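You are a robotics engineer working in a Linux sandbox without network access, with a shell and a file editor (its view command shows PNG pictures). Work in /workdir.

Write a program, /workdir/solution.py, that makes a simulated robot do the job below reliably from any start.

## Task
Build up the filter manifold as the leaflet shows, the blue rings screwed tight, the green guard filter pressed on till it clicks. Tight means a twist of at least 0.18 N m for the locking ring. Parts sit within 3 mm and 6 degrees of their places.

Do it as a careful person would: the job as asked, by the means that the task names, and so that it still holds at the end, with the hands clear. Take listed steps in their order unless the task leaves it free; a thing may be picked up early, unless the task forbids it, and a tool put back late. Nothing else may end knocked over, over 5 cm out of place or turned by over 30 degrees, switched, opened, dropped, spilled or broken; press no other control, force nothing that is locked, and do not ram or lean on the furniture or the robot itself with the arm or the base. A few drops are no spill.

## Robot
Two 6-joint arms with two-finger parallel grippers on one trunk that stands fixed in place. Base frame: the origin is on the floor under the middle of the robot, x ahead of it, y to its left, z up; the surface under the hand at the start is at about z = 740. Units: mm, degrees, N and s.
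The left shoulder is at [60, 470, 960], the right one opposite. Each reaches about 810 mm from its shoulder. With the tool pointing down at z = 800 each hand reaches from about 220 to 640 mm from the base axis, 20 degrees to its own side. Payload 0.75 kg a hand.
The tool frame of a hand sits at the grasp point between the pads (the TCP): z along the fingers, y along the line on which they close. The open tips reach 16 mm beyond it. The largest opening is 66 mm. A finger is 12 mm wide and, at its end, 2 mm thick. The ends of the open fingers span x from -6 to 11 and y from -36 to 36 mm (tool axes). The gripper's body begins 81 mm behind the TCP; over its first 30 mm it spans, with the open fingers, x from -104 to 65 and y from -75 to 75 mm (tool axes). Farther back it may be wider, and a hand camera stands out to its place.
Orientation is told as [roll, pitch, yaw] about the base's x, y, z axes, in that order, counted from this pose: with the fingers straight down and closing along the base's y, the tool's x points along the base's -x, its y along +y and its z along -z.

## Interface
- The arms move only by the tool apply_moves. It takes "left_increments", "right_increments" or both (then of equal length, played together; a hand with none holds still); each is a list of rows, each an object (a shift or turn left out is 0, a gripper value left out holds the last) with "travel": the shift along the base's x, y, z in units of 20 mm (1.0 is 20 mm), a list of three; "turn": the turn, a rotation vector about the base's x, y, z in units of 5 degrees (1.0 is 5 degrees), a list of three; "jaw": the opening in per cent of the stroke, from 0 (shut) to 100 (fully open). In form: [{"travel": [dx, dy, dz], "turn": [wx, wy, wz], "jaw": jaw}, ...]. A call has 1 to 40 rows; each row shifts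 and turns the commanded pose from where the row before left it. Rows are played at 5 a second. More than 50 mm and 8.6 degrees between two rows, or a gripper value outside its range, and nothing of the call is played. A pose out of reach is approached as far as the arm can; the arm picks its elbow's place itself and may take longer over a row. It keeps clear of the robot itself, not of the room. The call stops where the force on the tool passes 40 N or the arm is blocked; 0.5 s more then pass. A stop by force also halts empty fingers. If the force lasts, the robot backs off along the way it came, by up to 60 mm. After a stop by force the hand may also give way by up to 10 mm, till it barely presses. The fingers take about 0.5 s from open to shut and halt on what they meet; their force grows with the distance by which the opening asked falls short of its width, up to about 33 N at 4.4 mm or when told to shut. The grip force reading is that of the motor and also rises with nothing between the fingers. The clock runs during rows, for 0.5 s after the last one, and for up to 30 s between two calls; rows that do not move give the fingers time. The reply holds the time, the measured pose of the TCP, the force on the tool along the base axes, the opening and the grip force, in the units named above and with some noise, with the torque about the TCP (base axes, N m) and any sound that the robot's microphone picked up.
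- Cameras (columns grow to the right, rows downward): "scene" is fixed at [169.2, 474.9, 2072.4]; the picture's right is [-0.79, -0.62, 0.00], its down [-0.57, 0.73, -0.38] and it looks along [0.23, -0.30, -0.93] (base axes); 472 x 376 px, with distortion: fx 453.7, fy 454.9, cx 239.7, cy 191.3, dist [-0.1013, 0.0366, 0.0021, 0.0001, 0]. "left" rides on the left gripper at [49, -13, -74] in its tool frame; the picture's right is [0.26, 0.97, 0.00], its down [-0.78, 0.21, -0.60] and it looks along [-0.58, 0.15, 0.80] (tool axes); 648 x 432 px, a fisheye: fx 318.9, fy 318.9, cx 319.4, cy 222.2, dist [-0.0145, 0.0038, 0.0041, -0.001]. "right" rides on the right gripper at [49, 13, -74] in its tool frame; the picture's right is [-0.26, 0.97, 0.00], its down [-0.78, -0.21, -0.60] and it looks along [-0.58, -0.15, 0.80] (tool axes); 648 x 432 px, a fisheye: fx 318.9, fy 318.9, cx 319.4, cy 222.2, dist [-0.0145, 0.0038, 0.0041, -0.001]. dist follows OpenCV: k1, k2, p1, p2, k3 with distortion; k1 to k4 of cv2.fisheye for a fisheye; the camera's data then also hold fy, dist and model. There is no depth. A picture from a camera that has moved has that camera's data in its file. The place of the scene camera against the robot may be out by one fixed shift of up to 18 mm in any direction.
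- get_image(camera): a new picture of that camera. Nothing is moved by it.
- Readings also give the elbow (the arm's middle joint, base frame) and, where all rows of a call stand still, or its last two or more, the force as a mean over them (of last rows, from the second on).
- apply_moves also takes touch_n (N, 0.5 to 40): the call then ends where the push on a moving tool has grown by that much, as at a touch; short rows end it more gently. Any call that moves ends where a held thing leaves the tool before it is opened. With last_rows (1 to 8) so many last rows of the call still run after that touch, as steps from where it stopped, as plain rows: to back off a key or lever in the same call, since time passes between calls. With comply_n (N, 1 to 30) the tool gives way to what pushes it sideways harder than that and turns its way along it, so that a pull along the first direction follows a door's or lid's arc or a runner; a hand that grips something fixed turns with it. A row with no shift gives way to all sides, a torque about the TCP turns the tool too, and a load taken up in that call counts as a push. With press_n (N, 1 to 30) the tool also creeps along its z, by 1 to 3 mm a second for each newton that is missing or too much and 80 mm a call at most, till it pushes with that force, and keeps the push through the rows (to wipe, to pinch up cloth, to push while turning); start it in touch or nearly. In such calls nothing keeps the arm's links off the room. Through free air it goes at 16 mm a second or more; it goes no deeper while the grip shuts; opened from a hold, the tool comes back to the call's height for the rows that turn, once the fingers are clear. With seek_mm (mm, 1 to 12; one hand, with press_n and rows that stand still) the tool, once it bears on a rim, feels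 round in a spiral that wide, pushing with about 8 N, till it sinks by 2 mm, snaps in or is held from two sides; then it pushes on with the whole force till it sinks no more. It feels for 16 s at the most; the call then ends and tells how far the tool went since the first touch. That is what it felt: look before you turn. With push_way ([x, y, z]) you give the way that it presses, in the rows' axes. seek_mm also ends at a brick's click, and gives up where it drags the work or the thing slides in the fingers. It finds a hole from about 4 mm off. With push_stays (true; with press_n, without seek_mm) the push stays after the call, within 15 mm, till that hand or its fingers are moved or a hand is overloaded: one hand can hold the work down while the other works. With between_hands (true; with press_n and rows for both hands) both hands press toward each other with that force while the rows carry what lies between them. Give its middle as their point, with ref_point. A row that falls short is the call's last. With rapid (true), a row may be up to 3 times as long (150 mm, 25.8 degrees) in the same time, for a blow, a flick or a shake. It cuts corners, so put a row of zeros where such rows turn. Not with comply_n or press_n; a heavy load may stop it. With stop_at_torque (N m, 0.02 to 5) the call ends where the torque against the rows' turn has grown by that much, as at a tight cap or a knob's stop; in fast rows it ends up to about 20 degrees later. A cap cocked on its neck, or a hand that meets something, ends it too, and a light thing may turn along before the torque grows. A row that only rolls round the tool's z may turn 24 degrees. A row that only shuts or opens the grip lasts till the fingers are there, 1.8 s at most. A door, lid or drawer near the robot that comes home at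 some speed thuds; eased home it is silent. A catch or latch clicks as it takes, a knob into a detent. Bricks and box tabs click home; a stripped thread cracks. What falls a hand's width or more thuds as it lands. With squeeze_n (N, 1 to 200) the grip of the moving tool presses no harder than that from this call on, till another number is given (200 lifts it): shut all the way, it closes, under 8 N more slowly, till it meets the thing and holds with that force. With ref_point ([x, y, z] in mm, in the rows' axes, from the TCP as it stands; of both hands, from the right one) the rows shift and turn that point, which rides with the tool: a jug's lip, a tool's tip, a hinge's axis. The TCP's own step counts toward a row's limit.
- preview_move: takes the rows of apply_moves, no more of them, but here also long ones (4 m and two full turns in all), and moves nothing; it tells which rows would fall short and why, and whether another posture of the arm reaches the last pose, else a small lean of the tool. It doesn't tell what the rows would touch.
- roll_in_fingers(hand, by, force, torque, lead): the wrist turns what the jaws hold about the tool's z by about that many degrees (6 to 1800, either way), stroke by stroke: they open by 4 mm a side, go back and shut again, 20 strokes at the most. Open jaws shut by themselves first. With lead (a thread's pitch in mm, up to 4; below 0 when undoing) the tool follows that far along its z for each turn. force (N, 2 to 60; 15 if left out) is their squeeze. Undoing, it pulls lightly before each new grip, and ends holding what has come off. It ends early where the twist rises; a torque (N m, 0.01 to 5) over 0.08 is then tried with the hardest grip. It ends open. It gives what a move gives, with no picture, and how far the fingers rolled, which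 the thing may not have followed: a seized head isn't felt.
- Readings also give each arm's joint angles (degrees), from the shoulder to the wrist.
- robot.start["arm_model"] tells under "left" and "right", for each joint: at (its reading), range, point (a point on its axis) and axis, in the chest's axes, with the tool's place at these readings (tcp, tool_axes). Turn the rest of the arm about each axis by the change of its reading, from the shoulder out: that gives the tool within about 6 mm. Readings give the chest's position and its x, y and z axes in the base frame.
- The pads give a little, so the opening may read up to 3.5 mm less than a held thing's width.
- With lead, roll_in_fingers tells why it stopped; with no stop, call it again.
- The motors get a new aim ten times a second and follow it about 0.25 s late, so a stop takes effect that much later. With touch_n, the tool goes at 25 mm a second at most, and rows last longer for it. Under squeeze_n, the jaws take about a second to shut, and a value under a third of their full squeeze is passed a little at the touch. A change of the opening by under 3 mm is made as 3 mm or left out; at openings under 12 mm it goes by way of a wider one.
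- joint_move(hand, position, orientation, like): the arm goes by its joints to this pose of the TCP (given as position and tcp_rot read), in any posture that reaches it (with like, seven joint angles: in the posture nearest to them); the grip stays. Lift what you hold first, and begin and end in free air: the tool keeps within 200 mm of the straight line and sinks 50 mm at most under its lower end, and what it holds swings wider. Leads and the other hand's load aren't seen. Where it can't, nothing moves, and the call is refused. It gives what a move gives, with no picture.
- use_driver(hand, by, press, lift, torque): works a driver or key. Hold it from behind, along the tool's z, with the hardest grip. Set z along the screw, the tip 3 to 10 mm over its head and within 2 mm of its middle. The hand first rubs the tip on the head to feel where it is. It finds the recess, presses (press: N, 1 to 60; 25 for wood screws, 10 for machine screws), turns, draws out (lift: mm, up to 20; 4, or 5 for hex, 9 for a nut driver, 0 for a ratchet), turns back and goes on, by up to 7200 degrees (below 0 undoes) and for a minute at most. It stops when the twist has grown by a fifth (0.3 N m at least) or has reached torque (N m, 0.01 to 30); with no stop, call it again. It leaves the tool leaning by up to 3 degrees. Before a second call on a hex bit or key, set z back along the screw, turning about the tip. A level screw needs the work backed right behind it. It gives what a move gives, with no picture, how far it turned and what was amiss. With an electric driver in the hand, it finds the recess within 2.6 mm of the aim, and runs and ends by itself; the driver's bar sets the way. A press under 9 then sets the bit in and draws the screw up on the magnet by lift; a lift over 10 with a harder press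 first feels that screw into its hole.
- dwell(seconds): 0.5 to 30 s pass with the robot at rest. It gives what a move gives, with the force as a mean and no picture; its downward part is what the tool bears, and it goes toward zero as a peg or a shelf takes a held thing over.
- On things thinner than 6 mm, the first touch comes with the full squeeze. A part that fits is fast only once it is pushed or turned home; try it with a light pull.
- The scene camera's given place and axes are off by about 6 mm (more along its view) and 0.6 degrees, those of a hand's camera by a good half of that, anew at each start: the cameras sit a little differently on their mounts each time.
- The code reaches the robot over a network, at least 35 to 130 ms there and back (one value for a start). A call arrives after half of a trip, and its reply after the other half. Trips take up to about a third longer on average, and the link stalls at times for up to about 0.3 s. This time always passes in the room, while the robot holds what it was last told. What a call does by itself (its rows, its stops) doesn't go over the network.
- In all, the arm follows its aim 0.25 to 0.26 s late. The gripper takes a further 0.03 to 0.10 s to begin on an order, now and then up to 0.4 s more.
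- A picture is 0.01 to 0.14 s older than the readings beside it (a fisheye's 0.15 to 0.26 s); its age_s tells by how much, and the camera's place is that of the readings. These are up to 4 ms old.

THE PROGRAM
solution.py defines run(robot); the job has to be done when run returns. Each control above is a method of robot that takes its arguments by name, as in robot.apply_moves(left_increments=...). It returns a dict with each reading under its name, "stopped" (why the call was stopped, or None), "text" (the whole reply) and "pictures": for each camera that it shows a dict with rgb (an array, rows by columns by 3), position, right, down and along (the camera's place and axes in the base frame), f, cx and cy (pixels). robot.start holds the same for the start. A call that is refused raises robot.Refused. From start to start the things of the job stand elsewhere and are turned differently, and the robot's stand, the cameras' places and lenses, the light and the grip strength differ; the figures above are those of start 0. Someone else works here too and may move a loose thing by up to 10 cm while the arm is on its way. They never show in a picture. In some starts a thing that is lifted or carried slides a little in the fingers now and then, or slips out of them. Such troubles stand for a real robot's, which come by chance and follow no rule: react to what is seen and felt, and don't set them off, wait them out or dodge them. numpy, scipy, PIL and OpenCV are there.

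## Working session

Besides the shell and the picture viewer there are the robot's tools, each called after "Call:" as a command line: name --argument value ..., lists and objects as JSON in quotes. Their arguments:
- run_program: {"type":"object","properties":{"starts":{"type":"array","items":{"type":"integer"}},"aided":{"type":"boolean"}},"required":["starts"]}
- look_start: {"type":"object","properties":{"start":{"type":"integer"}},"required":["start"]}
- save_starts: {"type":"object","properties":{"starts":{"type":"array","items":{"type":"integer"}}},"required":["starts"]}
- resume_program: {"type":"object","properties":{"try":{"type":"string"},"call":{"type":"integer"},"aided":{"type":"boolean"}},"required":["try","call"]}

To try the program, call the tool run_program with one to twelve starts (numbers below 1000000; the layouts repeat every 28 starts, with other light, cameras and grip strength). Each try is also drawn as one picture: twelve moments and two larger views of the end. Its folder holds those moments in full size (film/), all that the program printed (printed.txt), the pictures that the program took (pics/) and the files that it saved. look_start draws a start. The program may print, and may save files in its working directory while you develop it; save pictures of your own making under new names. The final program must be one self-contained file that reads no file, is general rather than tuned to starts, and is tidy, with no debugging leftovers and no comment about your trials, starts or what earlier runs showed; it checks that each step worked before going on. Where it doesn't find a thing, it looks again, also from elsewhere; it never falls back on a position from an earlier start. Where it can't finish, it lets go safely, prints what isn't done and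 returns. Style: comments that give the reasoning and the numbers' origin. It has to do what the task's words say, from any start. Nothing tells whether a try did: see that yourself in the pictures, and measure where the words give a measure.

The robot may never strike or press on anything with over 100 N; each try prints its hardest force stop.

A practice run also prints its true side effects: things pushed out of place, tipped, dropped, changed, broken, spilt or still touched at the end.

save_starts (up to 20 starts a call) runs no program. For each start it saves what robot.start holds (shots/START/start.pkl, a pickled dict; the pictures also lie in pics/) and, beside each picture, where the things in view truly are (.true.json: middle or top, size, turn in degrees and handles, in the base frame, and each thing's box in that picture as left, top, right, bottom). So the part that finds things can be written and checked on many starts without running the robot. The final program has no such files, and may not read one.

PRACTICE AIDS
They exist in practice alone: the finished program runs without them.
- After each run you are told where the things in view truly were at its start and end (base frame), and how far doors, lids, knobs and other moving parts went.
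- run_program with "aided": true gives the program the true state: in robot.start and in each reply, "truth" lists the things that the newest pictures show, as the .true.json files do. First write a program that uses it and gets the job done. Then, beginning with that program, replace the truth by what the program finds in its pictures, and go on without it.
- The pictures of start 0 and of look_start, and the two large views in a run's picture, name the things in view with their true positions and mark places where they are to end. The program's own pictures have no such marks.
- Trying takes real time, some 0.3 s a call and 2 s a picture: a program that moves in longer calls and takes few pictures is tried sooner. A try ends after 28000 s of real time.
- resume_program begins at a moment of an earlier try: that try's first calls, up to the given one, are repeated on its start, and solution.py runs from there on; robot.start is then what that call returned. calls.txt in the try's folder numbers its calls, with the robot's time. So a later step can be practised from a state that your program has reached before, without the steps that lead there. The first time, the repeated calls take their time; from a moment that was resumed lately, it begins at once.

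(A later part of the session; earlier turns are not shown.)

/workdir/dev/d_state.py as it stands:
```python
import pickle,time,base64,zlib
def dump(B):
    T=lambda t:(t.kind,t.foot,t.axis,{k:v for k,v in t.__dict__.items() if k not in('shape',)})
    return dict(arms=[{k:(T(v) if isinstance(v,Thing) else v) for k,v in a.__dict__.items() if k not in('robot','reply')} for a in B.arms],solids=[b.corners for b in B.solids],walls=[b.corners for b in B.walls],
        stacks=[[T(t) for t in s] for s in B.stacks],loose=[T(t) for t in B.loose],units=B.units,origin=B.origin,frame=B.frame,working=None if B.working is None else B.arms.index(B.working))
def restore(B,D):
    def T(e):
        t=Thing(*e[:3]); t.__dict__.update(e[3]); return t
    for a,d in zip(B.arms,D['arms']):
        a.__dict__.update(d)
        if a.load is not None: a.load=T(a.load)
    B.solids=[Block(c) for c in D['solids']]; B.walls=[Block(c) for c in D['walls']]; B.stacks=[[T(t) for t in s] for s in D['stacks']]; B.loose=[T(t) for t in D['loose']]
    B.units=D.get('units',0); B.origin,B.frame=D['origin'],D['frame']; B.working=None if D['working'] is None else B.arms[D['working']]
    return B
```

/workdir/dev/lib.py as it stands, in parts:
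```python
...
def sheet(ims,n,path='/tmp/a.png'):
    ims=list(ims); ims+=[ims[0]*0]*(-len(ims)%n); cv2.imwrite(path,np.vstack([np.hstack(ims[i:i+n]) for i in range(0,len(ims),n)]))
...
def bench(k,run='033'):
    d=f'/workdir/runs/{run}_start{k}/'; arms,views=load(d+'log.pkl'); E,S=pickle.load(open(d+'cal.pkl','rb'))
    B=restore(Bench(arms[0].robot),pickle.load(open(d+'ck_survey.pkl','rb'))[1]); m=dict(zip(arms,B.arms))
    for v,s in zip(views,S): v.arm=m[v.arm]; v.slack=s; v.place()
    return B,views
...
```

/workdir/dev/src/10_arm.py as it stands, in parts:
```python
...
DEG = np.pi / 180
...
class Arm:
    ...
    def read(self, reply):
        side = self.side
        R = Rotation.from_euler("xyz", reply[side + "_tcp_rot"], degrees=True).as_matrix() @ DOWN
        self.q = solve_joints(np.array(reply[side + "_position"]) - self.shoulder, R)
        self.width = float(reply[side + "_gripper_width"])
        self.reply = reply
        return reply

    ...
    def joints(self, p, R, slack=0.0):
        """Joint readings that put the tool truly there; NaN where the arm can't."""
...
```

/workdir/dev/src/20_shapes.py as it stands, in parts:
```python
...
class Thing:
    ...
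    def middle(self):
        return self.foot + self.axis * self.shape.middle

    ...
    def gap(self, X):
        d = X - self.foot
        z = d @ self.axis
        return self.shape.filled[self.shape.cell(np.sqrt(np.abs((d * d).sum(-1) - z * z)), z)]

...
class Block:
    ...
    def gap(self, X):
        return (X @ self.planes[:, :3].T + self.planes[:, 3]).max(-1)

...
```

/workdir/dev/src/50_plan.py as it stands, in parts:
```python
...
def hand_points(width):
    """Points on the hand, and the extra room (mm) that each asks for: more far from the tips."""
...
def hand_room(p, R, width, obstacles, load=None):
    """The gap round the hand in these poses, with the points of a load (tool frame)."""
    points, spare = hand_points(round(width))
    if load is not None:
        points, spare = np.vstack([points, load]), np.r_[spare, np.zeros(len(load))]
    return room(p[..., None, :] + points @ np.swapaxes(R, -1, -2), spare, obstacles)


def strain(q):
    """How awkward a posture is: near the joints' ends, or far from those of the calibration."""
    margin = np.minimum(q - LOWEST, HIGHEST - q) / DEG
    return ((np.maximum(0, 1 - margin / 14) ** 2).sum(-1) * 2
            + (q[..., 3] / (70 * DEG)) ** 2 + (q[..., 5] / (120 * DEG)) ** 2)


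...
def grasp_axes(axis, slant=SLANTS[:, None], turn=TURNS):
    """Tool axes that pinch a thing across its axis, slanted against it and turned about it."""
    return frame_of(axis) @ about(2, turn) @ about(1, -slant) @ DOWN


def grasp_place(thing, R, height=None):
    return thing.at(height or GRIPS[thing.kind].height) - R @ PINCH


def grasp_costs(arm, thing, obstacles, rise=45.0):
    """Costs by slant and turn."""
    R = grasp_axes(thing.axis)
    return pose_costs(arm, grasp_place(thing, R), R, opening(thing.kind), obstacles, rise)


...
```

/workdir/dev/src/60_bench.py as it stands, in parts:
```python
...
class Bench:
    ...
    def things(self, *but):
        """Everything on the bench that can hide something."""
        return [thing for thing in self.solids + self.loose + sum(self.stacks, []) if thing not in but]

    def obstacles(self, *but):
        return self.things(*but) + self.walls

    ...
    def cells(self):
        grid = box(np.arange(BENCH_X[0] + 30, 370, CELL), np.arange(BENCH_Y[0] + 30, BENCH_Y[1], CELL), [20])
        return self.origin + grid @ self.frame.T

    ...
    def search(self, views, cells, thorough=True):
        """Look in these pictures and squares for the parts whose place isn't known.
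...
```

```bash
        press(arm, foot, np.r_[arm.at(foot)[:2], goal.foot[2]], force)
        if kind == "guard" and "snap" in arm.sounds:
            break
    note('end', arm.at(foot) - goal.foot, set(arm.sounds))  #D
    return "snap" in arm.sounds if kind == "guard" else arm.at(foot)[2] < goal.foot[2] + 5


def misfit(bench, stack, thing, view):
    """Measure the part and what it sits on in the same picture; gives by how many times the allowed
    distance or lean (2.5 mm and 5 degrees, for a frit in its shallow recess less) it is off."""
    sight(bench, stack, view, [thing])
    goal = seat_on(stack, thing.kind)
    locate(thing, view, bench.things(thing), 4.5, 3, 0.06)
    off, lean = thing.foot - goal.foot, angle(thing.axis, goal.axis) / DEG
    note('PLACED', thing.kind, off, 'deg %.1f' % lean, thing.score); shot(bench, view, stack + [thing], thing.kind + '_placed')  #D
    return max(np.linalg.norm(off[:2]) / 2.5, abs(off[2]) / (4 if thing.kind == "ring" else 2.5),
               lean / (3.5 if thing.kind == "frit" else 5))


def mount(bench, arm, stack):
    """Fit the part in the fingers on the stack, let go, and look whether it sits right."""
    thing = arm.load
    free = stack[-1].shape.top - SEATS[thing.kind].rise  # this high above its seat it is clear
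    bring(bench, arm, seat_on(stack, thing.kind), free + 28)
    for _ in range(3):
        if enter(bench, arm, stack, free):
            break
        arm.aim(arm.q, 8)
        shift(arm, UP * (seat_on(stack, thing.kind).foot[2] + free + 28 - carried(arm).foot[2]), 6)
    else:
        raise Trouble("the %s did not go home" % thing.kind)
    let_go(arm, opening(thing.kind))
    goal = seat_on(stack, thing.kind)
    thing.foot, thing.axis = goal.foot, goal.axis
    back_off(arm)
    off = misfit(bench, stack, thing, bench.look(arm))
    if thing.score < 0.33:
        raise Trouble("the %s is not on its seat" % thing.kind)
    if off > 1:
        bench.loose.append(thing)
        raise Trouble("the %s sits askew" % thing.kind)
    if thing.kind in ("guard", "bung"):  # these sit fast, so their true place is the seat's
        thing.foot, thing.axis = seat_on(stack, thing.kind).foot, UP
    stack.append(thing)


def free_spots(bench, size, obstacles):
    """A few places between the arms with room to leave a part."""
    grid = box(np.arange(250, 600, 20), np.arange(-160, 161, 20), [TABLE + 40])
    gaps = room(np.stack([grid, grid - UP * 33], 1) + UP * 0, 0, obstacles, 90, bench=False)
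    merit = np.where(gaps > size + 8, np.minimum(gaps - size, 40), -np.inf)
    merit, spots = merit - 0.12 * np.abs(grid[:, 1]) - 0.05 * np.abs(grid[:, 0] - 330), []
    while len(spots) < 4 and np.isfinite(merit.max()):
        spots.append(grid[merit.argmax()] * (1, 1, 0) + UP * TABLE)
        merit[np.linalg.norm((grid - spots[-1])[:, :2], axis=1) < 70] = -np.inf
    return spots


def plan_move(bench, kind, stacks, starts):
    """The best next move that gets a part of this kind to one of the stacks.

    A start is (arm, part, costs by slant and turn). The slant of a grasp stays as it is while
    the part is carried, so it has to suit both ends. Where none does, or no arm reaches both, the
    part is left on the bench between, once or more. Gives the start, the slant's index, and the
    stack or the pose to leave the part in."""
    shape, obstacles = SHAPES[kind], bench.obstacles()
    limit = np.where(np.abs(SLANTS) < GRIPS[kind].slant, (SLANTS / (30 * DEG)) ** 2, np.inf)
    ends = [(arm, stack, limit + grasp_costs(arm, seat_on(stack, kind), obstacles,
                                             stack[-1].shape.top - SEATS[kind].rise + 28).min(1))
            for stack in stacks for arm in bench.arms]
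    flat = [tilt for tilt in shape.safe_rests if np.sin(tilt) < 0.1]
    halts = []
    for level, tilts in enumerate([flat, [tilt for tilt in shape.safe_rests if tilt not in flat], [], [], []]):
        cost, start, slant, end = min(
            ((total.min(), start, total.argmin(), end) for start in starts for arm, end, onward in ends
             if arm is start[0] for total in [start[2].min(1) + onward]), key=lambda move: move[0])
        if cost < 12 + 14 * level or level == 4:
            break
        for spot, (axis, height) in itertools.product(free_spots(bench, shape.size, obstacles),
                                                      shape.poses(tilts, 30 * DEG)):
            pose = Thing.around(kind, spot + UP * height, axis)
            halts.append((pose, {arm: grasp_costs(arm, pose, obstacles).min(1) for arm in bench.arms}))
        onwards = [min(200, *((costs[arm] + onward).min() for arm, _, onward in ends)) for _, costs in halts]
        ends += [(arm, pose, costs[arm] + onward + 8) for (pose, costs), onward in zip(halts, onwards)
                 for arm in bench.arms]
    note('PLAN', kind, start[0].side, start[1].middle, 'slant %.0f' % (SLANTS[slant] / DEG), 'cost %.1f' % cost, 'level', level, *((end.middle, end.axis) if isinstance(end, Thing) else (end[0].foot,)))  #D
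    if not np.isfinite(cost):
        raise Trouble("no hand can take a %s to its place" % kind)
    return start, slant, end


def deliver(bench, arm, end):
    bench.scene = (end if isinstance(end, Thing) else end[0]).foot
    (put_down if isinstance(end, Thing) else mount)(bench, arm, end)


def fetch(bench, kind):
    """Move a loose part of this kind to its seat, or a step nearer to it."""
    starts = [(arm, thing, grasp_costs(arm, thing, bench.obstacles(thing)))
              for thing in bench.loose if thing.kind == kind for arm in bench.arms]
    (arm, thing, costs), slant, end = plan_move(bench, kind, bench.wanting(kind), starts)
    bench.scene = thing.middle
    pick(bench, arm, thing, grasp_axes(thing.axis, SLANTS[slant], TURNS[costs[slant].argmin()]))
    deliver(bench, arm, end)


def carry_on(bench, arm):
    """Find a way on for the part that a trouble has left in the fingers."""
    likeness = (UP @ about(1, -SLANTS) @ DOWN) @ arm.load.axis
    costs = np.where(likeness == likeness.max(), 0, np.inf)[:, None]
    kind = arm.load.kind
    deliver(bench, arm, plan_move(bench, kind, bench.wanting(kind), [(arm, arm.load, costs)])[2])
E
cat > dev/src/80_ring.py <<'E'
# ----------------------------------------------------------------------------- the locking ring

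# The head turns freely in its bung, so a ring can be run down on the manifold but not tightened
# there, and both hands don't reach every port. So the filter is lifted out by its ring, the
# other hand holds its head against the twist, and it is set back.
THREAD = 5.0  # mm that the ring goes down, in two turns
TWIST = 0.38  # N m as read; friction adds up to 0.1, so this is well over the 0.18 asked for

# Where the hands meet when the left one has the ring (the right one mirrors it): the ring's
# middle, and the heading and tilt of the filter, which stays upright enough to keep its frit.
MEETING, MEETING_HEADING, MEETING_TILT = (400, 120, 1100), 60 * DEG, 42 * DEG
HOLDER_HEIGHT, HOLDER_SLANT = 47.0, 103 * DEG  # on the head's plain barrel, from a little below


def orbit(arm, thing, R, turns):
    """Joints that pinch the thing with the tool's axes R turned about it by each of these angles."""
    R = spin(np.multiply.outer(turns, thing.axis)) @ R
    return arm.joints(grasp_place(thing, R), R, slack=8 * DEG)


def plan_strokes(bench, thing, slants):
    """The arm, its tool's axes at the start and the angle of the longest easy stroke round a ring."""
    offers = []
    for arm in bench.arms:
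        costs = grasp_costs(arm, thing, bench.obstacles(thing), 60)
        offers += [(cost + (SLANTS[i] / (30 * DEG)) ** 2, arm, grasp_axes(thing.axis, SLANTS[i], TURNS[first]),
                    steps * TURNS[1]) for i in slants for cost, first, steps in [best_stroke(costs[i])]]
    cost, *stroke = min(offers, key=lambda offer: offer[0])
    note('STROKES', stroke[0].side, 'slant %.0f' % (angle(stroke[1][:, 2], -UP) / DEG), stroke[2] / DEG, cost)  #D
    if not np.isfinite(cost):
        raise Trouble("no hand can turn this ring")
    return stroke


def run_down(bench, stack):
    """Screw the ring down on the manifold till the picture shows it well on the thread."""
    head, _, funnel, ring = stack[2:]
    bench.scene = ring.middle
    arm, R, sweep = plan_strokes(bench, ring, np.flatnonzero(np.abs(SLANTS) < GRIPS["ring"].slant))
    turns = np.linspace(0, -sweep, int(sweep / (14 * DEG)) + 1)
    for total in (720, 360, 360, 360):
        reach_for(bench, arm, ring, R)
        upright = Thing("ring", stack[0].foot * (1, 1, 0) / 2 + ring.foot * (0.5, 0.5, 1))
        for count in range(int(np.ceil(total * DEG / sweep))):
            way = orbit(arm, upright, R, turns)
            if count:
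                arm.follow([(q, 18) for q in way[-2::-1]])
            grip(arm, 0)
            note(' stroke', rel(arm, arm.at(PINCH) - upright.at(10)), arm.width, end='')  #D
            if arm.width < GRIPS["ring"].width - 3:
                let_go(arm, 66)
                raise Trouble("the fingers missed the ring")
            # Pressed down with 10 N, the head sticks in its bung more than the ring does on the head.
            arm.follow([(q + arm.yielding(q, PINCH, 10), 14) for q in way[1:]], rest=False)
            note('', rel(arm, arm.at(PINCH) - upright.at(10)), np.array(arm.reply[arm.side + '_contact_force']), arm.reply[arm.side + '_ft_torque'])  #D
            let_go(arm, 66)
            upright.foot[2] = max(upright.foot[2] - 1.5 * sweep / (2 * np.pi), head.foot[2] + 58)
        back_off(arm)
        view = bench.look(arm)
        for thing in (funnel, ring):
            locate(thing, view, bench.things(thing), 4.5, 3, 0.03)
        gone = SEATS["ring"].rise - (ring.foot - funnel.foot) @ funnel.axis
        note('GONE', gone, ring.score, funnel.score, ring.foot, funnel.foot); shot(bench, view, stack, 'run_down')  #D
        if min(ring.score, funnel.score) < 0.3:
            break
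        if gone > 0.55 * THREAD:
            stack[2:] = [Thing("unit", head.foot, head.axis)]
            bench.units += 1
            return
    raise Trouble("the ring did not take on its thread")


def holder_pose(unit_, sign=None):
    R = grasp_axes(unit_.axis, HOLDER_SLANT, 0.0)
    return grasp_place(unit_, R, HOLDER_HEIGHT), R


def present(bench, arm):
    """Hold the filter out to the other hand; gives the angle through which this one can turn there."""
    axis = about(2, arm.sign * MEETING_HEADING) @ about(1, MEETING_TILT) @ UP
    goal = Thing("unit", np.multiply(MEETING, (1, arm.sign, 1)) - axis * 66, axis)
    p, R = carry_poses(arm, goal)
    gaps = hand_room(p, R, 66, bench.obstacles() + hand_blocks(*holder_pose(goal)))
    costs = np.where(gaps > -2, np.nan_to_num(strain(arm.joints(p, R)), nan=np.inf) + 24 / (np.abs(gaps + 2) + 1) ** 1.3,
                     np.inf)
    cost, first, steps = best_stroke(costs)
    note('MEET', TURNS[first] / DEG, steps, cost, gaps[first], gaps[first - steps])  #D
    if not np.isfinite(cost):
        raise Trouble("the hands can't meet with the ring held so")
    bench.travel(arm, arm.joints(p[first], R[first]))
    inspect(bench, arm)
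    return min(steps, 5) * TURNS[1]


def take_head(bench, holder, filter_):
    """Close the free hand on the head of the filter that the other one holds out."""
    p, R = holder_pose(filter_)
    way = route(holder, holder.joints(p - HOVER * R[:, 2], R, slack=8 * DEG), 66, bench.obstacles() + [filter_])
    holder.follow([(q, 40) for q in way], 66)
    for back, reach in ((20, 9), (0, 3)):
        view = bench.look(holder)
        was = filter_.copy()  #D
        found = locate(filter_, view, (), reach, reach / 2, 0.03)
        note('holder sees', filter_.foot - was.foot, found); shot(bench, view, [filter_], 'holder')  #D
        if found < 0.4:
            raise Trouble("the filter does not hang whole from its ring")
        p, R = holder_pose(filter_)
        glide(holder, p - back * R[:, 2], R, step=7)
    for _ in range(3):
        if np.abs((holder.tool()[0] - p) @ R).max() > 1.8:
            glide(holder, p, R, step=5)
    grip(holder, 0)
    note('holder shut', (holder.tool()[0] - p) @ R, holder.width)  #D
    if abs(holder.width - GRIPS["head"].width) > 3.5:
        raise Trouble("the second hand did not get the head")


def twist(arm, holder, sweep):
    """Turn the ring against the held head, stroke by stroke, till both wrists feel the twist."""
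    filter_, (p, R) = carried(arm), arm.tool()
    turns = spin(np.multiply.outer(np.arange(0, -sweep - 1e-6, -5 * DEG), filter_.axis))
    way = arm.joints(filter_.foot + turns @ (p - filter_.foot), turns @ R, slack=8 * DEG)
    way = way[np.isfinite(way).all(1)]
    for _ in range(int(720 * DEG / sweep)):
        at_rest = np.array(arm.reply[holder.side + "_ft_torque"])
        for q in way[1:]:
            arm.follow([(q, 10)], rest=False)
            holder.read(arm.reply)
            felt = arm.reply[arm.side + "_ft_torque"] @ filter_.axis
            held = (at_rest - arm.reply[holder.side + "_ft_torque"]) @ filter_.axis
            print('[%.2f %.2f]' % (felt, held), end='')  #D
            if felt > TWIST and held > 0.6 * TWIST:
                return
        load = arm.load
        let_go(arm, 66)
        arm.follow([(q, 14) for q in way[-2::-3]] + [(way[0], 14)])
        grip(arm, 0)
        note('regrip', arm.width)  #D
        if arm.width > GRIPS["unit"].width - 3:
            arm.load = load
        else:
            raise Trouble("the fingers missed the ring")
    raise Trouble("the ring does not come tight")


def tighten(bench, stack):
    filter_ = stack[2]
    bench.scene = filter_.middle
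    arm, R, _ = plan_strokes(bench, filter_, np.flatnonzero(np.abs(SLANTS) < GRIPS["unit"].slant))
    holder = bench.arms[arm is bench.arms[0]]
    bench.loose.append(stack.pop())
    pick(bench, arm, filter_, R)
    shift(arm, UP * 15)
    sweep = present(bench, arm)
    try:
        take_head(bench, holder, carried(arm))
        twist(arm, holder, sweep)
        filter_.tight = True
        arm.aim(arm.q, 8)
    finally:
        holder.read(arm.reply if holder.reply["time"] < arm.reply["time"] else holder.reply)
        let_go(holder, 66)
        back_off(holder)
        holder.follow([(posture(holder, *REST), 40)])
    arm.read(holder.reply)
    inspect(bench, arm)
    deliver(bench, arm, stack)
E
cat > dev/src/90_job.py <<'E'
# ----------------------------------------------------------------------------- the job

def next_step(bench):
    """(function, argument) of the first thing that the leaflet's order leaves to do."""
    if any(thing.kind == "unit" for thing in bench.loose):
        return fetch, "unit"
    for stack in bench.stacks:
        if stack[-1].kind == "ring":
            return run_down, stack
        if stack[-1].kind == "unit" and not stack[-1].tight:
            return tighten, stack
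    for kind in STEPS:
        if bench.wanting(kind) and any(thing.kind == kind for thing in bench.loose):
            return fetch, kind
    return None


def get_clear(bench):
    """After a trouble, take the hand out from among things: straight up if laden, else backward."""
    arm = bench.working
    for _ in range(5 if arm else 0):
        p, R = arm.tool()
        if hand_room(p, R, arm.width, bench.obstacles(), arm.load and arm.load.skin) > 12 and p[2] > TABLE + 60:
            break
        shift(arm, 25 * (UP if arm.load else -R[:, 2]), 6)


def work(bench):
    troubles = 0
    while troubles < 12:
        try:
            laden = [arm for arm in bench.arms if arm.load]
            if laden:
                carry_on(bench, laden[0])
                continue
            if bench.missing():
                note('HUNT', bench.missing())  #D
                bench.hunt(bench.scene)
                note('hunted', bench.missing())  #D
            step = next_step(bench)
            if step is None:
                return
            step[0](bench, step[1])
            progress(bench, step)  #D
        except Trouble as trouble:
            print("trying again:", trouble)
            troubles += 1
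            with contextlib.suppress(Trouble):
                get_clear(bench)
E
python3 - <<'E'
def sub(f,a,b):
    s=open(f).read(); assert s.count(a)==1,(f,a,s.count(a)); open(f,'w').write(s.replace(a,b))
sub('/workdir/dev/src/50_plan.py','def room(X, spare, obstacles, most=30.0):','def room(X, spare, obstacles, most=30.0, floor=TABLE - 4):')
sub('/workdir/dev/src/50_plan.py',"flat[:, 2] - TABLE + 4, flat.min(0), flat.max(0)  # the bench is well known","flat[:, 2] - floor, flat.min(0), flat.max(0)")
sub('/workdir/dev/src/50_plan.py','''and the bench or the obstacles."""''','''and the bench or the obstacles.

    The bench counts as 4 mm lower, as its height is well known and touching it does no harm."""''')
sub('/workdir/dev/src/75_parts.py',"room(np.stack([grid, grid - UP * 33], 1) + UP * 0, 0, obstacles, 90, bench=False)","room(np.stack([grid, grid - UP * 36], 1), 0, obstacles, 90, floor=0)")
sub('/workdir/dev/src/60_bench.py',"        self.working = None  # the arm","        self.scene = None  # where a part was last handled\n        self.working = None  # the arm")
sub('/workdir/dev/build.py',"if sys.argv[1]!='final':","if sys.argv[1]=='final': parts=[''.join(l for l in p.splitlines(True) if not l.rstrip().endswith('#D')) for p in parts]\nelse:")
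s=open('/workdir/dev/d_run.py').read()
s=s.replace("load_on(arm,point)","arm.bearing()")
a=s.index("    pickle.dump(dict(side"); b=s.index("def tell")
s=s[:a]+s[b:]
s+='''def note(*a,end='\\n'):
    f=lambda x:'%.2f'%x if isinstance(x,(float,np.floating)) else '['+' '.join(map(f,x))+']' if isinstance(x,list) else str(x)
    print(*map(f,a),end=end)
def progress(B,step):
    pickle.dump((B.robot.n,dump(B)),open(f'ck_{B.robot.n}.pkl','wb')); print('== DONE',step[0].__name__,step[1] if isinstance(step[1],str) else '','call',B.robot.n,'t',B.robot.t,'cpu %.0f'%time.process_time(),flush=True)
'''
open('/workdir/dev/d_run.py','w').write(s)
s=open('/workdir/dev/d_state.py').read()
s=s.replace("origin=B.origin,","units=B.units,origin=B.origin,").replace("    B.origin,B.frame=","    B.units=D.get('units',0); B.origin,B.frame=")
open('/workdir/dev/d_state.py','w').write(s)
E
cat > /tmp/p.py <<'E'
exec(open('/workdir/dev/lib.py').read())
np.set_printoptions(precision=1)
def note(*a,end='\n'): 
    if a[0] in('PLAN','STROKES','MEET'): LOG.append(a)
for k in eval(sys.argv[1]):
    B,views=bench(k); B.loose=[]; B.search(views,B.cells()); t0=time.process_time(); print('==',k,B.origin,B.missing()); line=[]
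    try:
      while (st:=next_step(B)):
        LOG=[]
        if st[0] is fetch:
            kind=st[1]; starts=[(arm,t,grasp_costs(arm,t,B.obstacles(t))) for t in B.loose if t.kind==kind for arm in B.arms]
            (arm,t,c),s,end=plan_move(B,kind,B.wanting(kind),starts); B.loose.remove(t); a=LOG[-1]
            line.append('%s%s%s/%s%s'%(kind[:2],arm.side[0].upper(),a[4][6:],a[5][5:],'*%.0f'%(np.arccos(end.axis[2])/DEG) if isinstance(end,Thing) else ''))
            if isinstance(end,Thing): B.loose.append(end)
            else: end.append(seat_on(end,kind))
        else:
            s=st[1]; arm,R,sw=plan_strokes(B,s[-1],np.flatnonzero(np.abs(SLANTS)<GRIPS['ring'].slant)); u=Thing('unit',s[2].foot); s[2:]=[u]; u.tight=True; B.units+=1
            arm,R,_=plan_strokes(B,u,np.flatnonzero(np.abs(SLANTS)<GRIPS['ring'].slant))
            p=grasp_place(u,R); arm.load=Thing('unit',(u.foot-p)@R,UP@R); B.travel=lambda *a:0; inspect=lambda *a:0; present(B,arm); arm.load=None; m=LOG[-1]
            line.append('<%s %s sw%.0f c%.0f | meet %.0f n%d c%.0f g%.0f>'%(LOG[0][1][0],LOG[0][2][6:],sw/DEG,LOG[0][4],*m[1:4],min(m[4:6])))
    except Trouble as e: line.append('TROUBLE '+str(e))
    print(*line,'%.0f s'%(time.process_time()-t0),flush=True)
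E
export OMP_NUM_THREADS=1 OPENBLAS_NUM_THREADS=1; python3 /tmp/p.py 'LOGS[:3]' > /tmp/o1.txt 2>&1 & python3 /tmp/p.py 'LOGS[6:9]'; wait; cat /tmp/o1.txt
```

```text
== 43 [391.1  95.1 740. ] []
guL15/2.4 buL0/1.3 buL0/1.4 buL7/1.6 heL0/0.7 heR7/1.0 heL-90/54.6*90 heR128/211.3*90 heR98/18.5*62 heL-22/4.7 frL0/5.7 frL0/5.7 frL7/6.7 fuR7/0.6 fuL22/2.0 fuL-22/5.8 riL0/2.5 <l 0 sw120 c6 | meet 330 n8 c6 g7> riL0/2.6 <l 8 sw120 c6 | meet 345 n8 c6 g7> riL15/3.5 <r 8 sw120 c5 | meet 135 n8 c6 g7> liL0/2.5 liR7/3.1 liL15/4.3 50 s
== 44 [443.4  45.8 740. ] []
guR0/0.9 buL0/1.3 buL7/1.4 buL22/3.1 heL0/1.0 heR-68/15.0*62 heR22/2.6 TROUBLE no hand can take a head to its place 38 s
== 46 [389.5  44.2 740. ] ['head']
guR0/0.9 buL0/1.3 buL7/1.7 buL22/3.2 heL15/1.4 heL-82/17.6*62 heR-38/4.0 frL0/5.8 frR0/5.9 fuR0/0.6 fuR38/3.5 riL0/2.5 <l 0 sw120 c5 | meet 330 n8 c6 g7> riL22/4.3 <r 0 sw120 c5 | meet 150 n8 c6 g7> liR0/2.7 liR38/7.2 26 s
== 32 [440.9  45.7 740. ] []
guR0/0.9 buL0/1.3 buL7/1.7 buL-30/10.6 heL0/0.7 heL22/1.6 heR22/1.9 frL0/5.6 frR0/5.8 frL7/6.2 fuR7/0.6 fuR22/1.5 fuL45/7.1 riL0/2.5 <l 8 sw120 c6 | meet 345 n8 c6 g7> riL7/2.7 <l 0 sw120 c7 | meet 330 n8 c6 g7> riL-30/6.8 <r 8 sw120 c6 | meet 135 n8 c6 g7> liR7/2.8 liR-30/5.8 TROUBLE no hand can take a lid to its place 27 s
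== 33 [392.3  94.7 740. ] []
guR0/0.9 buL0/1.3 buL-7/2.0 buL22/2.1 heL0/0.7 heL7/1.0 heL0/2.2 frL0/5.7 frL0/5.8 frR-15/17.7 fuR7/0.6 fuL7/0.9 fuR-38/15.4*0 fuL22/2.4 riL0/2.5 <l 0 sw120 c6 | meet 330 n8 c6 g7> riL0/2.5 <l 8 sw120 c6 | meet 0 n8 c6 g8> riL7/2.8 <r 8 sw120 c5 | meet 135 n8 c6 g7> liR7/2.8 liL15/4.0 liR0/13.3*0 liL7/3.8 29 s
== 36 [390.6  97.6 740. ] []
guR7/1.2 buL0/1.5 buL15/2.1 buL-15/3.7 heL0/0.7 heR-135/27.9*90 heR90/15.0*62 heL-30/3.6 heL-128/30.7*90 heR-60/12.7*62 heR30/2.3 frL0/5.7 frL0/5.8 frL7/6.6 fuR7/0.6 fuR30/2.5 fuR-38/13.3*0 fuL30/2.8 riL0/2.5 <l 0 sw120 c6 | meet 315 n8 c6 g7> riL0/2.5 <l 8 sw120 c6 | meet 345 n8 c6 g7> riL7/3.9 <r 8 sw120 c5 | meet 135 n8 c6 g7> liR7/3.0 liL7/3.6 liR0/13.3*0 liL7/3.9 79 s
```

```bash
cd /workdir; cat > /tmp/q.py <<'E'
exec(open('/workdir/dev/lib.py').read())
ims=[]
for k in (43,44,32,39):
    B,views=bench(k); B.loose=[]; B.search(views,B.cells()); im=np.full((560,760,3),255,np.uint8)
    P=lambda X:np.int32(np.c_[(560-X[:,1])*.75+0,(800-X[:,0])*.9])
    P=lambda X:np.int32(np.c_[(420-X[:,1]),(740-X[:,0])])
    for t in B.things():
        cv2.polylines(im,[cv2.convexHull(P(t.skin))],True,(0,0,0) if isinstance(t,Block) else (200,0,0))
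        if isinstance(t,Thing): cv2.putText(im,t.kind[:3],tuple(P(t.middle[None])[0]-(12,-4)),0,.45,(0,0,255),1)
    cv2.putText(im,str(k),(5,20),0,.7,(0,120,0),2); ims.append(im)
    for t in B.loose:
        c=[grasp_costs(a,t,B.obstacles(t)).min() for a in B.arms]
        if min(c)>4 and t.kind!='frit': print(k,t.kind,t.middle,t.axis,np.round(c,1))
sheet(ims,2)
E
export OMP_NUM_THREADS=1 OPENBLAS_NUM_THREADS=1; python3 /tmp/q.py
```

```text
44 head [636.45  91.24 764.74] [1.   0.07 0.  ] [inf inf]
32 lid [476.2   -2.44 752.45] [0.02 0.   1.  ] [inf inf]
39 lid [500.    -2.85 752.17] [0.01 0.   1.  ] [11.1  6.3]
```

View /tmp/a.png

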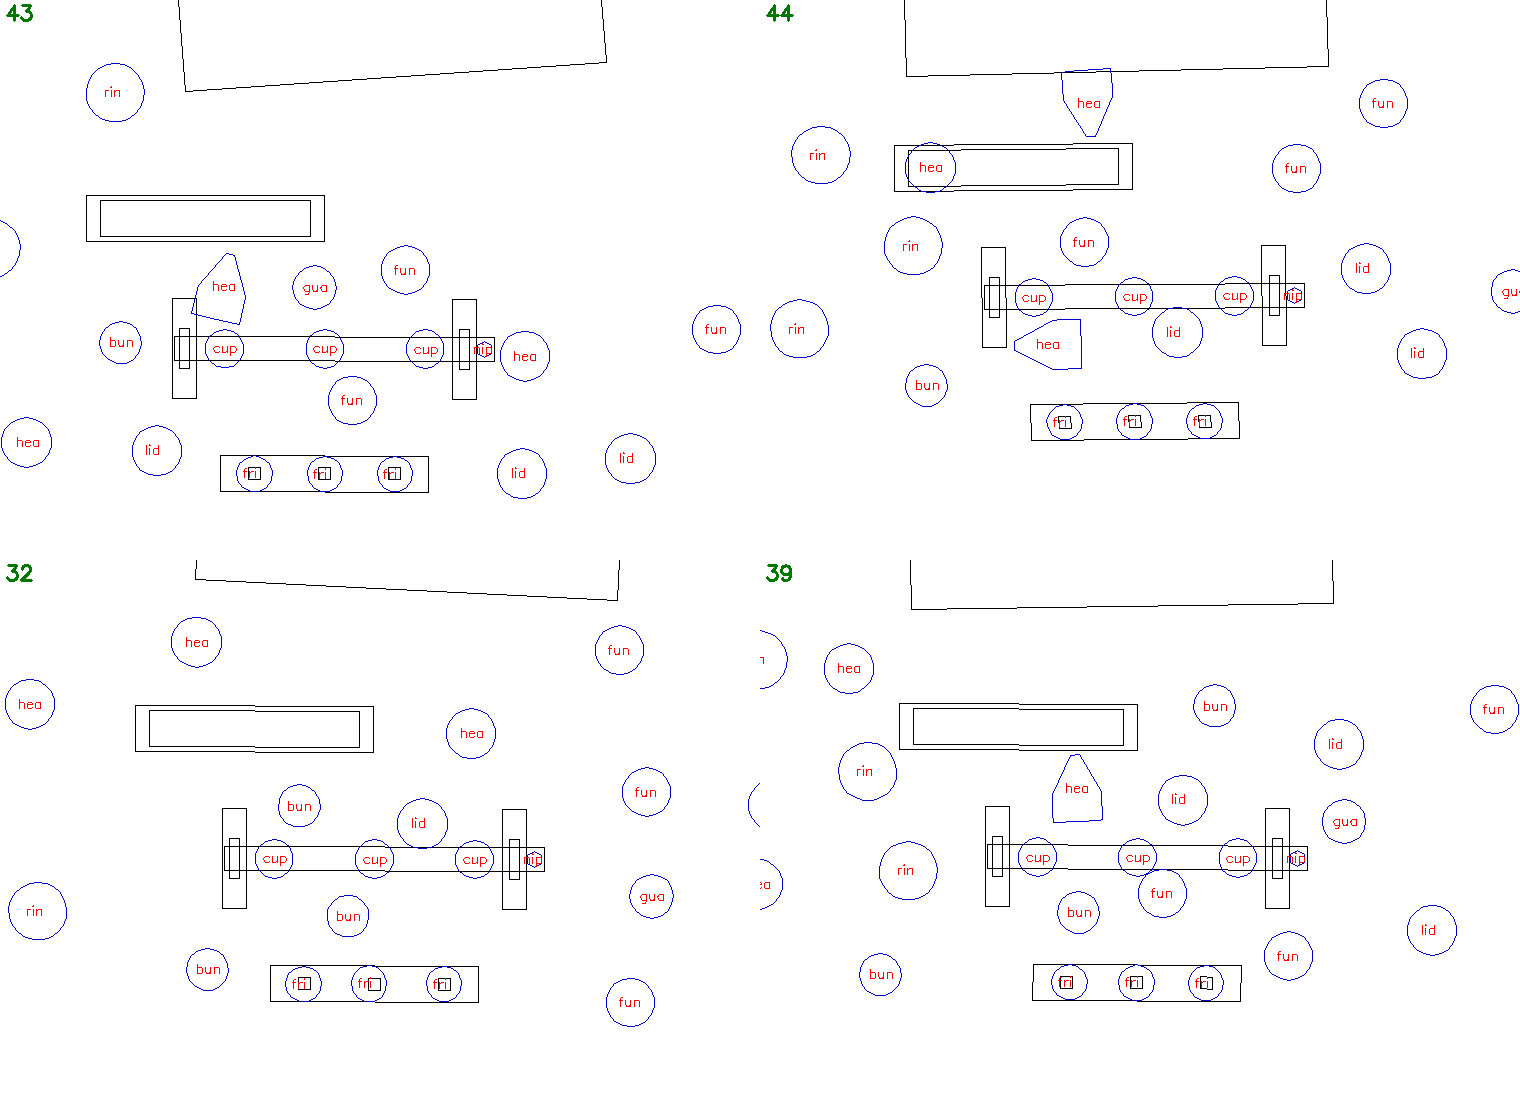

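```bash
cd /workdir; cat > /tmp/q.py <<'E'
exec(open('/workdir/dev/lib.py').read())
for k,kind,xy in ((44,'head',(636,91)),(32,'lid',(476,-2))):
    B,views=bench(k); B.loose=[]; B.search(views,B.cells()); t=min(B.loose,key=lambda t:np.linalg.norm(t.middle[:2]-xy)); O=B.obstacles(t)
    for h,w in ([(52,66),(52,58),(45,66),(45,58),(20,20)] if kind=='head' else [(19,31),(19,22),(21,22)]):
      for arm in B.arms:
        R=grasp_axes(t.axis,np.arange(-180,180,3.75)[:,None]*DEG,np.arange(0,360,7.5)*DEG).reshape(-1,3,3); p=grasp_place(t,R,h)
        q=arm.joints(p,R); ok=np.isfinite(q).all(1)&(R[:,2,2]<-.45); p,R,q=p[ok],R[ok],q[ok]
        g=hand_room(p,R,w,O); i=g.argmax(); pts,sp=hand_points(w); X=p[i]+pts@R[i].T; G=np.array([o.gap(X)-sp for o in O]); o,j=np.unravel_index(G.argmin(),G.shape)
        print(k,arm.side,h,w,'gap %.1f'%g[i],'n>0.5',(g>.5).sum(),'z',R[i][:,2],'strain %.1f'%strain(q[i]),'pt',pts[j],'obst',O[o].middle)
E
export OMP_NUM_THREADS=1 OPENBLAS_NUM_THREADS=1; python3 /tmp/q.py
```

```text
44 left 52 66 gap -1.0 n>0.5 0 z [ 0.52 -0.29 -0.8 ] strain 2.0 pt [ 30.5  66.  -52. ] obst [572.52 166.74 758.  ]Traceback (most recent call last):
  File "/tmp/q.py", line 8, in <module>
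    g=hand_room(p,R,w,O); i=g.argmax(); pts,sp=hand_points(w); X=p[i]+pts@R[i].T; G=np.array([o.gap(X)-sp for o in O]); o,j=np.unravel_index(G.argmin(),G.shape)
  File "/workdir/dev/src/50_plan.py", line 64, in hand_room
    return room(p[..., None, :] + points @ np.swapaxes(R, -1, -2), spare, obstacles)
  File "/workdir/dev/src/50_plan.py", line 47, in room
    gaps, low, high = flat[:, 2] - floor, flat.min(0), flat.max(0)
                                          ~~~~~~~~^^^
    return umr_minimum(a, axis, None, out, keepdims, initial, where)
ValueError: zero-size array to reduction operation minimum which has no identity
```

```bash
cd /workdir; sed -i 's/^        g=hand_room/        if not len(p): continue\n        g=hand_room/' /tmp/q.py; export OMP_NUM_THREADS=1 OPENBLAS_NUM_THREADS=1; python3 /tmp/q.py
```

```text
44 left 52 66 gap -1.0 n>0.5 0 z [ 0.52 -0.29 -0.8 ] strain 2.0 pt [ 30.5  66.  -52. ] obst [572.52 166.74 758.  ]
44 left 52 58 gap -0.4 n>0.5 0 z [ 0.48 -0.42 -0.78] strain 1.7 pt [ 30.5   63.45 -66.  ] obst [572.52 166.74 758.  ]
44 left 45 66 gap 2.2 n>0.5 1 z [ 0.57 -0.18 -0.8 ] strain 2.2 pt [ 30.5  66.  -52. ] obst [572.52 166.74 758.  ]
44 left 45 58 gap 3.2 n>0.5 2 z [ 0.57 -0.18 -0.8 ] strain 2.2 pt [ 30.5  62.  -52. ] obst [572.52 166.74 758.  ]
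44 left 20 20 gap 5.0 n>0.5 8 z [ 0.4  -0.21 -0.89] strain 2.0 pt [ 16.17  29.33 -24.  ] obst [572.52 166.74 758.  ]
32 left 19 31 gap 0.9 n>0.5 1 z [ 0.22 -0.1  -0.97] strain 1.5 pt [  8.7  -39.15 -34.  ] obst [440.62 -54.7  790.21]
32 right 19 31 gap -1.5 n>0.5 0 z [ 0.21  0.13 -0.97] strain 1.0 pt [12.35 26.62 -5.  ] obst [440.84  35.66 768.  ]
32 left 19 22 gap 2.5 n>0.5 2 z [ 0.22 -0.1  -0.97] strain 1.5 pt [ 20.2   38.97 -44.  ] obst [440.89  45.72 790.36]
32 right 19 22 gap 1.2 n>0.5 3 z [-0.01  0.26 -0.97] strain 2.4 pt [12.35 22.12 -5.  ] obst [440.84  35.66 768.  ]
32 left 21 22 gap 2.7 n>0.5 4 z [ 0.22 -0.1  -0.97] strain 1.4 pt [ 12.35 -22.12  -5.  ] obst [440.84  35.66 768.  ]
32 right 21 22 gap 2.5 n>0.5 9 z [ 0.15  0.1  -0.98] strain 2.4 pt [12.35 22.12 -5.  ] obst [440.84  35.66 768.  ]
```

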